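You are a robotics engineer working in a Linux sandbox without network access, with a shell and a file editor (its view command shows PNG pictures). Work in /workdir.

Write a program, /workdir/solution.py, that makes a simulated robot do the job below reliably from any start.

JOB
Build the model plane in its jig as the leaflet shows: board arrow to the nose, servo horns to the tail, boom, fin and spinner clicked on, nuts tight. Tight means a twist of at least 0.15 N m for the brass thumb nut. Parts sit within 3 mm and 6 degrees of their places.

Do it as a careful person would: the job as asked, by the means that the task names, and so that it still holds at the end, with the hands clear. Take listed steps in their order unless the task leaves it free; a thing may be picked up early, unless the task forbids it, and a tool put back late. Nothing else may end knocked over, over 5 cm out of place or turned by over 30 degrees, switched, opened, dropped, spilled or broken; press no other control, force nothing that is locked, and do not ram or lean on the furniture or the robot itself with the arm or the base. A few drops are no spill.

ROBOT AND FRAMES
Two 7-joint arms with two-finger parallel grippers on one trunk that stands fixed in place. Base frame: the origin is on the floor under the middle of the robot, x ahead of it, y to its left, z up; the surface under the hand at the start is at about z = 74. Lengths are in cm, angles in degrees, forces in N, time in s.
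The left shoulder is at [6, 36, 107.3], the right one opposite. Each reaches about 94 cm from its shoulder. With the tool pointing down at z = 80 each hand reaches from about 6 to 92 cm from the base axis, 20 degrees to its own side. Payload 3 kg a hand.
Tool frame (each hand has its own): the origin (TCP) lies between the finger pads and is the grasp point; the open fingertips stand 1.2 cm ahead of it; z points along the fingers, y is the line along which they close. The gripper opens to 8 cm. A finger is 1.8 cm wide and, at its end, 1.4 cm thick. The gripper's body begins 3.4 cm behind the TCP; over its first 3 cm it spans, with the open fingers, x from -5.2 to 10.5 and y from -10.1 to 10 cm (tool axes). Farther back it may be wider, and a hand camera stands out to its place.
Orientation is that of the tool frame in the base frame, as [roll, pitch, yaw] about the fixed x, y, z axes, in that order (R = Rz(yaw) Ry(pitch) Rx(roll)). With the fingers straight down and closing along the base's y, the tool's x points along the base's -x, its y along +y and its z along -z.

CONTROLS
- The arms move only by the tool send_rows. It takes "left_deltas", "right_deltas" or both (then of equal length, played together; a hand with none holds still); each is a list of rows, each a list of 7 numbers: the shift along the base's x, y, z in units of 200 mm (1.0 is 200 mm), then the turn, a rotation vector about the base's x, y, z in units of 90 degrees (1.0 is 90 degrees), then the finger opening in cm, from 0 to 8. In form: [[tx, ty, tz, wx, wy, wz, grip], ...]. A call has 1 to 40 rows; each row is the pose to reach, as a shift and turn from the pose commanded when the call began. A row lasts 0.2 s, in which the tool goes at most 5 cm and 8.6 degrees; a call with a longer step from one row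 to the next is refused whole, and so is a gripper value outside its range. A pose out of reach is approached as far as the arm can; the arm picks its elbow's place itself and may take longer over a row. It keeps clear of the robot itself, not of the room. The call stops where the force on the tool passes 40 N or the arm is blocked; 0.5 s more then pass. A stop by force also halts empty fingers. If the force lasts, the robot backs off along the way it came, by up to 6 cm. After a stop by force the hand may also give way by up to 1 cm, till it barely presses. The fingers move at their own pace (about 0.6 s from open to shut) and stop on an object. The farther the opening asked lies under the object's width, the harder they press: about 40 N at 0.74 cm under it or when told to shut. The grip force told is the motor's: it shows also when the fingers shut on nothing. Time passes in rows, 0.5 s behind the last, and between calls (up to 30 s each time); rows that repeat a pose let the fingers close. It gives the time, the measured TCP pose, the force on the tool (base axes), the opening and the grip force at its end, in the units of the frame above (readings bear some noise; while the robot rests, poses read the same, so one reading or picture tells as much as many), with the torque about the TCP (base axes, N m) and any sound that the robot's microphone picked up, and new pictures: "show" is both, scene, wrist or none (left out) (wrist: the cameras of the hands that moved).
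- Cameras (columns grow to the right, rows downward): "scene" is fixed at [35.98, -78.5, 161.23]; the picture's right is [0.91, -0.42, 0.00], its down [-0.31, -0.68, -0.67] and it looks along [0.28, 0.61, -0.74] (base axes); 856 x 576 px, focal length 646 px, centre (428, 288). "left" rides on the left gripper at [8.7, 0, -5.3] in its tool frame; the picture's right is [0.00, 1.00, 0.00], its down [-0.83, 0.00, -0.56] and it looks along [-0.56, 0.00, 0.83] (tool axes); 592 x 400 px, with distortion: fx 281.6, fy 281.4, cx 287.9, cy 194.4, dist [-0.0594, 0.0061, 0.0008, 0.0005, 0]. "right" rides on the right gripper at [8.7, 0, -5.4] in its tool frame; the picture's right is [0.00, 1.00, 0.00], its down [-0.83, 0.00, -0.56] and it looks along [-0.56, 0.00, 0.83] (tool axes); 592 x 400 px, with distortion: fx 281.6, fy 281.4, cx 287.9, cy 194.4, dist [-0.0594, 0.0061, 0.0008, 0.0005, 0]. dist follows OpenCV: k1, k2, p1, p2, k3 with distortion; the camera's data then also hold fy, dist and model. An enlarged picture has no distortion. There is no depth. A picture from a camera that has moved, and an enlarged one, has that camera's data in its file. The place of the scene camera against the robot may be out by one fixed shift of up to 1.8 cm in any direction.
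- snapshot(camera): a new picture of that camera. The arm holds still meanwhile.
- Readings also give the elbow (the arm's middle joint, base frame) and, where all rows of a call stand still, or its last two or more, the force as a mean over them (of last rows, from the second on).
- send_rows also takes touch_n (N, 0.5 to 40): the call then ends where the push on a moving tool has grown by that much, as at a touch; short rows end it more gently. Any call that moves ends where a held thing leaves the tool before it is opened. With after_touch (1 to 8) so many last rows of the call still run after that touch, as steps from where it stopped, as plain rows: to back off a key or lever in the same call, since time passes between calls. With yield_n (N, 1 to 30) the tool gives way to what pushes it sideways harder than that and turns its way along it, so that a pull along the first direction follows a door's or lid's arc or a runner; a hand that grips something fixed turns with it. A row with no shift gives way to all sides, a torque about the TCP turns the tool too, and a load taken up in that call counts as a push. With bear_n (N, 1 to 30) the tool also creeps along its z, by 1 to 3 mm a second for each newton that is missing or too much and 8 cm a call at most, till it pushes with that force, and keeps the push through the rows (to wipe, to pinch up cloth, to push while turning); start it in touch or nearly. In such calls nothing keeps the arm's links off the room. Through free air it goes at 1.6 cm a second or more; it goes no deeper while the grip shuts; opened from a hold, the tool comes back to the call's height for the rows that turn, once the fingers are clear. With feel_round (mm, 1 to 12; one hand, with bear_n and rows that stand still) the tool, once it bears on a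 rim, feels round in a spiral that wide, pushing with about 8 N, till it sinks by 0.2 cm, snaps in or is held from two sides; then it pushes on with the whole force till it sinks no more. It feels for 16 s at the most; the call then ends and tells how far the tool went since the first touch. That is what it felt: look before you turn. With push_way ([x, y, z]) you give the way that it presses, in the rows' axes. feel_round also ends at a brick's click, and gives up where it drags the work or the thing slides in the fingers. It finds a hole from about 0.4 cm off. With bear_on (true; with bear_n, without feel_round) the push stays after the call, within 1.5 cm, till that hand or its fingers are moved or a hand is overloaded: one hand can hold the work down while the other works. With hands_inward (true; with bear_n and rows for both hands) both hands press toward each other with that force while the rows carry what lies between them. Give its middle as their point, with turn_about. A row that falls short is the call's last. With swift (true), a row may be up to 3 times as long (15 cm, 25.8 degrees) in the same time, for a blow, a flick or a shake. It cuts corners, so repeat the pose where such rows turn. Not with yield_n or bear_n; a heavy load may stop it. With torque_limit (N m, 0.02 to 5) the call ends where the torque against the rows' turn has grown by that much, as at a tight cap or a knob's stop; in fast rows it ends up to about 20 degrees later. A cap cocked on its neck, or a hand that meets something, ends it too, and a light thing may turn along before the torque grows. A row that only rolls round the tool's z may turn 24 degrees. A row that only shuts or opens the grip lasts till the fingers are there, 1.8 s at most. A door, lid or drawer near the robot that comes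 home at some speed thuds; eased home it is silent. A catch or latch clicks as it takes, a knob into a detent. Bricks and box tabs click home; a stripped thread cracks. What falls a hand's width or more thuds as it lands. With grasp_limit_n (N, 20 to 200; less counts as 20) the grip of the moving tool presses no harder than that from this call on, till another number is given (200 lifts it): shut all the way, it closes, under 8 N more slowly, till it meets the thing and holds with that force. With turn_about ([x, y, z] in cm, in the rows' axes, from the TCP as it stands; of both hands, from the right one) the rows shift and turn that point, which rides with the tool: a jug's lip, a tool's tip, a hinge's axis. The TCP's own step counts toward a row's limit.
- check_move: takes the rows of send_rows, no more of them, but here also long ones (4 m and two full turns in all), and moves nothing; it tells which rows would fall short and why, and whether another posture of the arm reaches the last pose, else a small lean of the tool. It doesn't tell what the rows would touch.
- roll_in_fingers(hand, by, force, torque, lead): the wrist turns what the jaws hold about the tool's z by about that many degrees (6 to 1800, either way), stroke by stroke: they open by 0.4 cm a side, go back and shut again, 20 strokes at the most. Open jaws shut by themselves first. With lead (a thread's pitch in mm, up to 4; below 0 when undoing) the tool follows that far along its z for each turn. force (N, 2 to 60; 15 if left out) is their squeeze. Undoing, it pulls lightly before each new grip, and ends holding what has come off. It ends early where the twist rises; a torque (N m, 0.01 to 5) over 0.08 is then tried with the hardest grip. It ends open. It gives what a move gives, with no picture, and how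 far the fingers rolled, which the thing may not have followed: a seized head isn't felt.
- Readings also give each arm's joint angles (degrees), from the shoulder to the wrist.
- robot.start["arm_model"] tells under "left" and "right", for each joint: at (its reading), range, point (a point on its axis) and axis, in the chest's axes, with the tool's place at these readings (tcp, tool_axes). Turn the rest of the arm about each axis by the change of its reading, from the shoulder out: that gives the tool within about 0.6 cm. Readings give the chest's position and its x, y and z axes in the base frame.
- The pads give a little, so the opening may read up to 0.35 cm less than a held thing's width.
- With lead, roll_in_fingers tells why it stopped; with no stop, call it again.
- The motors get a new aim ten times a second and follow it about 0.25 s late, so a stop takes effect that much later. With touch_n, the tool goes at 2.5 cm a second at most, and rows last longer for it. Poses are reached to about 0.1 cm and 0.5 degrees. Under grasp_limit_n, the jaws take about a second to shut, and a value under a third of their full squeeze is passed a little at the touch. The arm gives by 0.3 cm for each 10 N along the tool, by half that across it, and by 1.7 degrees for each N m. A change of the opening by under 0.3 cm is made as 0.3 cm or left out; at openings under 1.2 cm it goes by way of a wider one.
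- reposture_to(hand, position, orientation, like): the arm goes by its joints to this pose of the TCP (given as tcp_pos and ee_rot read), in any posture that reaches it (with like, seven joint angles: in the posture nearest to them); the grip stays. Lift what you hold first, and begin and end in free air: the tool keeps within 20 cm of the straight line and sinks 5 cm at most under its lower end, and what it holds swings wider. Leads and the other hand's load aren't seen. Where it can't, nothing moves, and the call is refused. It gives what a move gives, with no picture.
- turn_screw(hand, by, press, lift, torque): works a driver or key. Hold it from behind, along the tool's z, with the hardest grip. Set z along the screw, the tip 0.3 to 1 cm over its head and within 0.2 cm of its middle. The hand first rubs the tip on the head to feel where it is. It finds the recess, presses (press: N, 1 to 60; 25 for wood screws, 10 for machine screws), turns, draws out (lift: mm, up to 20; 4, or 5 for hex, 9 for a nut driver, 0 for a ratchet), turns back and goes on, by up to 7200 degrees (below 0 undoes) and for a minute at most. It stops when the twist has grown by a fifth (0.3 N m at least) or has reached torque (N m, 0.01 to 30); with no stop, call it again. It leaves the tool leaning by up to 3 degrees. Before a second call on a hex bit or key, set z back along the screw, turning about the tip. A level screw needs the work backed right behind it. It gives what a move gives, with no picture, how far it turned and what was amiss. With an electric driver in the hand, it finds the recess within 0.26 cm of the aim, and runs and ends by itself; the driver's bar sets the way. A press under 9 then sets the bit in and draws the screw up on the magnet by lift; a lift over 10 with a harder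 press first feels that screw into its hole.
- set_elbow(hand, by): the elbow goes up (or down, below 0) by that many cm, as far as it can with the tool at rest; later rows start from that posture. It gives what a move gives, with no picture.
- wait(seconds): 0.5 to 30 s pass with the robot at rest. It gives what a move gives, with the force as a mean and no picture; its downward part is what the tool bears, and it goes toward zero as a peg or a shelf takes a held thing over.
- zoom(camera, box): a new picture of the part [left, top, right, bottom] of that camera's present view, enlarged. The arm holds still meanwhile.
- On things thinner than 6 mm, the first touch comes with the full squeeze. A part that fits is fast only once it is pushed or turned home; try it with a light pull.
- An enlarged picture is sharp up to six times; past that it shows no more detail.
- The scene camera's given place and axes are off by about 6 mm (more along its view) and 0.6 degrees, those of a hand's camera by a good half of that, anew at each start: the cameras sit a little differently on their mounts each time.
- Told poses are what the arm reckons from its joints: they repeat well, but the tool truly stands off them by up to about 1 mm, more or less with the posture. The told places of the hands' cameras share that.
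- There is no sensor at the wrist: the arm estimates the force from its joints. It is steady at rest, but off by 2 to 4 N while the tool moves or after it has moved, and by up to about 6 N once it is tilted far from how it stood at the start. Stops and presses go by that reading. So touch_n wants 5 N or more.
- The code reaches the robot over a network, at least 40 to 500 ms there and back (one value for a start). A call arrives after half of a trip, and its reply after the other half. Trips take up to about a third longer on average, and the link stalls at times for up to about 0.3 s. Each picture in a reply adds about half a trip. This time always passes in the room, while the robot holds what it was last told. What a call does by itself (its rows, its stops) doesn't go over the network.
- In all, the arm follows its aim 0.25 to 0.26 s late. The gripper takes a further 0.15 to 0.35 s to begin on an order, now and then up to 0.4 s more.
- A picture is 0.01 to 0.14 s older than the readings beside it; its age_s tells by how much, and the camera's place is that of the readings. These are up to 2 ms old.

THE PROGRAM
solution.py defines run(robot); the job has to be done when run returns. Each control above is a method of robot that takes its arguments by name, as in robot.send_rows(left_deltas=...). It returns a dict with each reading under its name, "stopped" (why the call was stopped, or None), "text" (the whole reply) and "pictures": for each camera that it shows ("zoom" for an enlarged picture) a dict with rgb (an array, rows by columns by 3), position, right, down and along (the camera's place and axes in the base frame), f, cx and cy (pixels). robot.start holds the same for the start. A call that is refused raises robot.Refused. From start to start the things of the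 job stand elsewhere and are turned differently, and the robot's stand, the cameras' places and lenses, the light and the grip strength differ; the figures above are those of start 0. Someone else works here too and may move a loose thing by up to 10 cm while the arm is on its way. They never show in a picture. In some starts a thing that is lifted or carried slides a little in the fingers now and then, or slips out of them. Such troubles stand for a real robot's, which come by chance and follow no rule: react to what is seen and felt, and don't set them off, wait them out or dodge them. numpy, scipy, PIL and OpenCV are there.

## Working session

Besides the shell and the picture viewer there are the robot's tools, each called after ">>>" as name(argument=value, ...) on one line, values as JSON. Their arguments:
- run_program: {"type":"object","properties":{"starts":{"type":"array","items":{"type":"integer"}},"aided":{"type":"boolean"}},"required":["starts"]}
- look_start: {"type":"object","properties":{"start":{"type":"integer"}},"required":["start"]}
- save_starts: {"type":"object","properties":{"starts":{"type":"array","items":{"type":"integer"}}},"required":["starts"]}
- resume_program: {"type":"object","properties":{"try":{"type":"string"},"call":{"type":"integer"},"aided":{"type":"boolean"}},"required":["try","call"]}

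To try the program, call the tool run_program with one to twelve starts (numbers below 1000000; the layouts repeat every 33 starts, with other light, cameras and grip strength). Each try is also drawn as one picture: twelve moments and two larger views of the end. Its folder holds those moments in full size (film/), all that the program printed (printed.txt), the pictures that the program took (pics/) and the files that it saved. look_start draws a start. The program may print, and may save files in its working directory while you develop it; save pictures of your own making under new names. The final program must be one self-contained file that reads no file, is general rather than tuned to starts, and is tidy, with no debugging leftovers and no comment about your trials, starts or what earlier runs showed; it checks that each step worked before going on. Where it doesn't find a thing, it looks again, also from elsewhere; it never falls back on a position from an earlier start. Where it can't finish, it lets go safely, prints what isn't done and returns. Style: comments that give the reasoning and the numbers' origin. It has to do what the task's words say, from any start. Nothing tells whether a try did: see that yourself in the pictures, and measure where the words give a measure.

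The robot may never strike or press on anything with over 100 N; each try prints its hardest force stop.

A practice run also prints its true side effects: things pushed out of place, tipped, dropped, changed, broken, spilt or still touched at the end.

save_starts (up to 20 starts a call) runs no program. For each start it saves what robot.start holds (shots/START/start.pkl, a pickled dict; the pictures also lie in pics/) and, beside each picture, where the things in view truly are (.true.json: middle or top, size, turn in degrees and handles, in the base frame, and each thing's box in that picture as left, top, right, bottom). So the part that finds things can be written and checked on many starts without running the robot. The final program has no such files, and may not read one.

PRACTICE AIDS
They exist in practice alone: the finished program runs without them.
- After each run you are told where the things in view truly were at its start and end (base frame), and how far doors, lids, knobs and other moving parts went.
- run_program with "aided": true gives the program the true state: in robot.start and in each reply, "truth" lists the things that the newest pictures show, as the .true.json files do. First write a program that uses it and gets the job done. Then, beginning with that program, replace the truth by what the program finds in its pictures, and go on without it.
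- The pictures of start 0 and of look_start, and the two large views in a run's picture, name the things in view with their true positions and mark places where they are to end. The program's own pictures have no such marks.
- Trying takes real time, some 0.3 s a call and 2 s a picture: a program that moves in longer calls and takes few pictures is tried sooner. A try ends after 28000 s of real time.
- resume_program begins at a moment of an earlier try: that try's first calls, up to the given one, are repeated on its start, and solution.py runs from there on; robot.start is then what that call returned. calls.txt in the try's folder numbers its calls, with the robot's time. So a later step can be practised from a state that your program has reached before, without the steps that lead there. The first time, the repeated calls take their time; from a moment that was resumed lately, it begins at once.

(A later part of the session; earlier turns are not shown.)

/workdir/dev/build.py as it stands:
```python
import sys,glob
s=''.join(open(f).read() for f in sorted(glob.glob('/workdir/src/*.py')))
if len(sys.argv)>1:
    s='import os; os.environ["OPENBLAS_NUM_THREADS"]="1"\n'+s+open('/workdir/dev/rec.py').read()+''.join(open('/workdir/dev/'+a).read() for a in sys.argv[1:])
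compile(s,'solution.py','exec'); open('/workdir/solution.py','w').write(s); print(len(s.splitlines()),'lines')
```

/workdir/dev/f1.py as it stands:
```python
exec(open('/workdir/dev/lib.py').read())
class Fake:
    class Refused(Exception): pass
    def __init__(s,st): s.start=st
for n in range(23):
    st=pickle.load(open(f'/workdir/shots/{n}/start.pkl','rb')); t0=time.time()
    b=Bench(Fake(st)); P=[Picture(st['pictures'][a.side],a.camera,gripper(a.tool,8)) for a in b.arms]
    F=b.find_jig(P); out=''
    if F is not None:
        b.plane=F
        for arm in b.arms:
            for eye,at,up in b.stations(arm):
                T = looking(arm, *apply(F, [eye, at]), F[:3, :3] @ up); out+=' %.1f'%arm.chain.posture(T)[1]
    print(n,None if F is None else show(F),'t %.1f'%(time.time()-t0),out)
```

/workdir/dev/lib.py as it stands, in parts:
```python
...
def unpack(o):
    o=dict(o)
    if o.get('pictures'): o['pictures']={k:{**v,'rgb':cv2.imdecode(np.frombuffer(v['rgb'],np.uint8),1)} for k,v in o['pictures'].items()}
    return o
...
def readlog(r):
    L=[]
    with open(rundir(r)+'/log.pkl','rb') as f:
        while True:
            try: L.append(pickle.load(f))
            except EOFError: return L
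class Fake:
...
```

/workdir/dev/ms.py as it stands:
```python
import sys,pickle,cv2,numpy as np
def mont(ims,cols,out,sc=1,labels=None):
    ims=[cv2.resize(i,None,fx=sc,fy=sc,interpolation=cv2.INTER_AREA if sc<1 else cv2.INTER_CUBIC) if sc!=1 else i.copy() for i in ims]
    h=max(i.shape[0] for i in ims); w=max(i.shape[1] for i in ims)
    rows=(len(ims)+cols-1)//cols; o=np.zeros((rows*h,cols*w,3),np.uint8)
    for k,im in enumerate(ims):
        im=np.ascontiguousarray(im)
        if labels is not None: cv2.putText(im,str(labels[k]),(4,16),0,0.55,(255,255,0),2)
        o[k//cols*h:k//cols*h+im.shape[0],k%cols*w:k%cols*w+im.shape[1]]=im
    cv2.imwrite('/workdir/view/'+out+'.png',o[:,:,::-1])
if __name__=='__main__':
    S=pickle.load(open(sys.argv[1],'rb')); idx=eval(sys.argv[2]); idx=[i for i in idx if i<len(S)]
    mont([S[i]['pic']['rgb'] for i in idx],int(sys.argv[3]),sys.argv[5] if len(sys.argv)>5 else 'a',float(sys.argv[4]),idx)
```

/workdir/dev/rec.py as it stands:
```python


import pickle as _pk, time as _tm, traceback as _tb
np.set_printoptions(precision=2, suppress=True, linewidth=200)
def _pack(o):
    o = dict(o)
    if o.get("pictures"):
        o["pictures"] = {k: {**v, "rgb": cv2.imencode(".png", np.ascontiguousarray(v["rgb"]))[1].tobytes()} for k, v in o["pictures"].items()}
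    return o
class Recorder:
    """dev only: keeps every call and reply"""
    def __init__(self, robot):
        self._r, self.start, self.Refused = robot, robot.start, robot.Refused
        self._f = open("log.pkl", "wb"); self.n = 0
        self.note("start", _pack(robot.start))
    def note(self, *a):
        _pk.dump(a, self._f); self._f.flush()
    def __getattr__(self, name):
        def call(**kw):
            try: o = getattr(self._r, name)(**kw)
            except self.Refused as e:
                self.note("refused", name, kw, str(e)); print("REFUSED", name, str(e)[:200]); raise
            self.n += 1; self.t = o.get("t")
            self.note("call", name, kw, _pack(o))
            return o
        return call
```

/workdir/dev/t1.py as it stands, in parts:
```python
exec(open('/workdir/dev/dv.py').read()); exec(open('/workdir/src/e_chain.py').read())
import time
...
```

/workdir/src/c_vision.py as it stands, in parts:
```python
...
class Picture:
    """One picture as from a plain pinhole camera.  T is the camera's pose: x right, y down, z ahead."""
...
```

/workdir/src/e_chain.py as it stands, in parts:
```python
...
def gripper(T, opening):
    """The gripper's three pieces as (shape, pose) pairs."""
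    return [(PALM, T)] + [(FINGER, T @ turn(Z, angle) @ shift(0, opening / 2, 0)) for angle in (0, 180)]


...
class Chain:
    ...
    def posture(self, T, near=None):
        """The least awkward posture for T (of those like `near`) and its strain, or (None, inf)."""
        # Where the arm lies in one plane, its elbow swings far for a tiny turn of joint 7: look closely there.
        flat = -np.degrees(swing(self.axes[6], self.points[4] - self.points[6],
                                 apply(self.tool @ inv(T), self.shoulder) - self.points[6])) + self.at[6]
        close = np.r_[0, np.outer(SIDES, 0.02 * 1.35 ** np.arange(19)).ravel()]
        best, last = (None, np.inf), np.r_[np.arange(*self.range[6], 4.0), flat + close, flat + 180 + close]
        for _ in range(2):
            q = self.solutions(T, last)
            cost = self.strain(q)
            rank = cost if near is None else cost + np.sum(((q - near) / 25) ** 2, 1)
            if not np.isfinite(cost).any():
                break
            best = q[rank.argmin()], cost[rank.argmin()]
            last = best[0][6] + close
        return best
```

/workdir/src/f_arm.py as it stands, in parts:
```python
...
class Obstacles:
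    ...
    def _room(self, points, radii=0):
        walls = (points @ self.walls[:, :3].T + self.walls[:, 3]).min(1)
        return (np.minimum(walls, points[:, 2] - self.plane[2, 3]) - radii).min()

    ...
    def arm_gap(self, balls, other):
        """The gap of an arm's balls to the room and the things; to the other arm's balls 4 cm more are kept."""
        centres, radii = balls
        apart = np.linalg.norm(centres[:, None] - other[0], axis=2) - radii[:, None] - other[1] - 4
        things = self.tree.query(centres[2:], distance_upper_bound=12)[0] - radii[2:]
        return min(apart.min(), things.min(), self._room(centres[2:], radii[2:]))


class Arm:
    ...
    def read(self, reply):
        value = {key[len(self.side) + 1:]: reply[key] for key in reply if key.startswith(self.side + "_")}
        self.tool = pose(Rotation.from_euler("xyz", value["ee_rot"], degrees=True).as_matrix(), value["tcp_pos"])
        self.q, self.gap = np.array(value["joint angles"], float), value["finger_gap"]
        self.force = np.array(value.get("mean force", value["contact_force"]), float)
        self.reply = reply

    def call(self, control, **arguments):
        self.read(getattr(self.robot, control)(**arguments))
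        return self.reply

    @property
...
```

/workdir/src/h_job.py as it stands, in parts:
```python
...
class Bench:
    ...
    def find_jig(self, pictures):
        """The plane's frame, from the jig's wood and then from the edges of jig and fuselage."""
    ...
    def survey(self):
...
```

View /workdir/view/a.png

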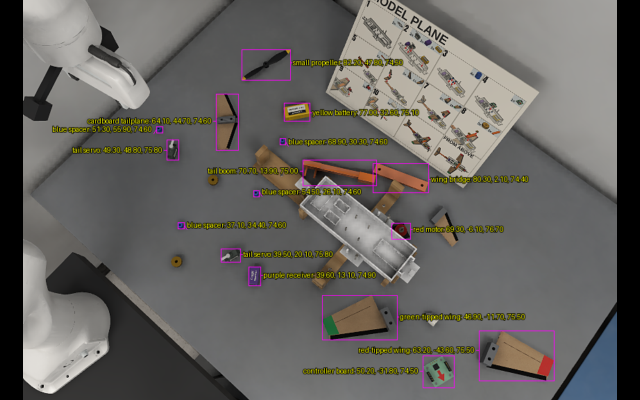

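```bash
cd /workdir; python - <<'E'
s=open('src/e_chain.py').read()
s=s.replace('''        cost = (q[:, 2] / 45) ** 2 + (q[:, 4] / 110) ** 4 + np.sum((np.maximum(28 - margin, 0) / 16) ** 2, 1) \\
            + (np.maximum(70 - q[:, 3], 0) / 22) ** 2
''','''        aside = np.sin(np.radians(q[:, 1])) * np.sin(np.radians(q[:, 2]))
        cost = (aside / 0.45) ** 2 + (q[:, 2] / 90) ** 2 + (q[:, 4] / 110) ** 4 \\
            + np.sum((np.maximum(28 - margin, 0) / 16) ** 2, 1) + (np.maximum(70 - q[:, 3], 0) / 22) ** 2
''')
s=s.replace("        for _ in range(2):\n            q = self.solutions","        for _ in range(3):\n            q = self.solutions")
s=s.replace('''            last = best[0][6] + close
''','''            if abs(best[0][2]) < 5 and near is None:
                break
            last = best[0][6] + close
''')
open('src/e_chain.py','w').write(s)
s=open('src/f_arm.py').read()
s=s.replace("self._room(centres[2:], radii[2:]))","self._room(centres, radii))")
s=s.replace('''        self.read(getattr(self.robot, control)(**arguments))
        return self.reply
''','''        reply = getattr(self.robot, control)(**arguments)
        if self.side + "_tcp_pos" in reply:
            self.read(reply)
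        return reply
''')
open('src/f_arm.py','w').write(s)
E
python dev/f1.py | cut -c58- | sort | uniq -c | sort -k2 | tail -8
cat >> dev/rec.py <<'E'
def guarded(f):
    def run(robot):
        robot = Recorder(robot); t0 = _tm.time()
        try: f(robot)
        except Exception:
            _tb.print_exc(limit=-3)
        print(robot.n, "calls, sim %.0f s, real %.0f s" % (getattr(robot, "t", 0) or 0, _tm.time() - t0))
    return run
E
sed -i 's/self.n += 1; self.t = o.get("t")/self.n += 1; self.t = o.get("t") or self.__dict__.get("t")/' dev/rec.py
cat > dev/s1.py <<'E'

@guarded
def run(robot):
    b = Bench(robot)
    b.plane = b.find_jig([Picture(robot.start["pictures"][a.side], a.camera, gripper(a.tool, 8)) for a in b.arms])
    P = b.survey()
E
python dev/build.py s1.py
```

```text
      5  0.0 0.0 0.0 0.0 0.0 0.0 0.0 0.0 0.0 0.0 0.0 0.0 0.0
      2  0.0 0.0 0.0 0.0 0.0 0.0 0.0 0.0 0.0 0.0 0.0 0.0 0.1
      2  0.0 0.0 0.0 0.0 0.0 0.0 0.0 0.0 0.0 0.0 0.0 0.0 0.3
      3  0.0 0.0 0.0 0.0 0.0 0.1 0.0 0.0 0.0 0.0 0.0 0.0 0.0
      1  0.0 0.0 0.0 0.0 0.0 0.5 0.0 0.0 0.0 0.0 0.0 0.0 0.0
      3 0.0 0.0 0.0 0.0 0.0 0.0 0.0 0.0 0.0 0.0 0.0 0.0 0.0
      2 0.0 0.0 0.0 0.0 0.0 0.0 0.0 0.0 0.0 0.0 0.0 0.0 0.1
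      5 0.0 0.0 0.0 0.0 0.0 0.1 0.0 0.0 0.0 0.0 0.0 0.0 0.0
1151 lines
```

>>> run_program(starts=[6])

```text
start 6: the program ran to its end; ended at 46 s after 30 calls; force stops 0; side effects: none; picture: runs/016_start6/film.png
truly, at the start (base frame, cm): yellow battery middle [69.9, 36.7, 75.1], turned -68.0 degrees; purple receiver middle [68.9, 45.6, 74.9], turned -104.0 degrees; tail servo middle [32.1, 35.6, 75.8], turned 120.0 degrees; tail servo middle [62.7, 47.3, 75.8], turned -137.0 degrees; blue spacer middle [82.5, 9.9, 74.6], turned -148.0 degrees; blue spacer middle [39.6, 22.8, 74.6], turned 45.0 degrees; controller board middle [73.0, -26.1, 74.5], turned 41.0 degrees; cardboard tailplane middle [55.4, 44.4, 74.6], turned -2.0 degrees; green-tipped wing middle [33.1, -30.1, 75.5], turned -46.0 degrees; red-tipped wing middle [75.0, -13.1, 75.5], turned -109.0 degrees; wing bridge middle [74.6, 9.5, 74.4], turned -140.0 degrees; red motor middle [59.8, -19.8, 76.7], turned -170.0 degrees; small propeller middle [92.7, 40.6, 74.5], turned -104.0 degrees; tail boom middle [77.1, 27.1, 75.0], turned -88.0 degrees; cardboard fin middle [53.6, -37.4, 74.6], turned -107.0 degrees; brass thumb nut middle [45.6, -15.4, 74.6], turned 143.0 degrees
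truly, at the end (base frame, cm): yellow battery middle [69.9, 36.7, 75.1], turned -68.0 degrees; purple receiver middle [68.9, 45.6, 74.9], turned -104.0 degrees; tail servo middle [62.7, 47.3, 75.8], turned -137.0 degrees; blue spacer middle [82.5, 9.9, 74.6], turned -148.0 degrees; blue spacer middle [48.8, 44.5, 74.6], turned 14.0 degrees; blue spacer middle [49.6, 48.9, 74.6], turned 140.0 degrees; blue spacer middle [39.6, 22.8, 74.6], turned 45.0 degrees; controller board middle [73.0, -26.1, 74.5], turned 41.0 degrees; cardboard tailplane middle [55.4, 44.4, 74.6], turned -2.0 degrees; green-tipped wing middle [33.1, -30.1, 75.5], turned -46.0 degrees; red-tipped wing middle [75.0, -13.1, 75.5], turned -109.0 degrees; wing bridge middle [74.6, 9.5, 74.4], turned -140.0 degrees; red motor middle [59.8, -19.8, 76.7], turned -170.0 degrees; small propeller middle [92.7, 40.6, 74.5], turned -104.0 degrees; tail boom middle [77.1, 27.1, 75.0], turned -88.0 degrees; cardboard fin middle [53.6, -37.4, 74.6], turned -107.0 degrees
30 calls, sim 46 s, real 28 s
```

```bash
cd /workdir; cat >> dev/lib.py <<'E'
def survey_of(r,count=14):
    L=readlog(r); st=unpack(L[0][1]); b=Bench(Fake(st)); first=[Picture(st['pictures'][a.side],a.camera,gripper(a.tool,8)) for a in b.arms]; P=[]
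    for e in L[1:]:
        if e[0]!='call': continue
        o=unpack(e[3])
        if 'left_tcp_pos' in o:
            for a in b.arms: a.read(o); a.aim=a.tool
        elif e[1]=='snapshot' and len(P)<count:
            a=b.arms[e[2]['camera']=='right']; P.append(Picture(o['pictures'][a.side],a.camera,gripper(a.tool,a.gap)))
            if len(P)==count: break
    return b,first,P
E
python - <<'E'
exec(open('/workdir/dev/lib.py').read())
b,first,P=survey_of('016_start6')
mont([p.rgb for p in P],4,'a',.65)
E
```

```text
(no output)
```

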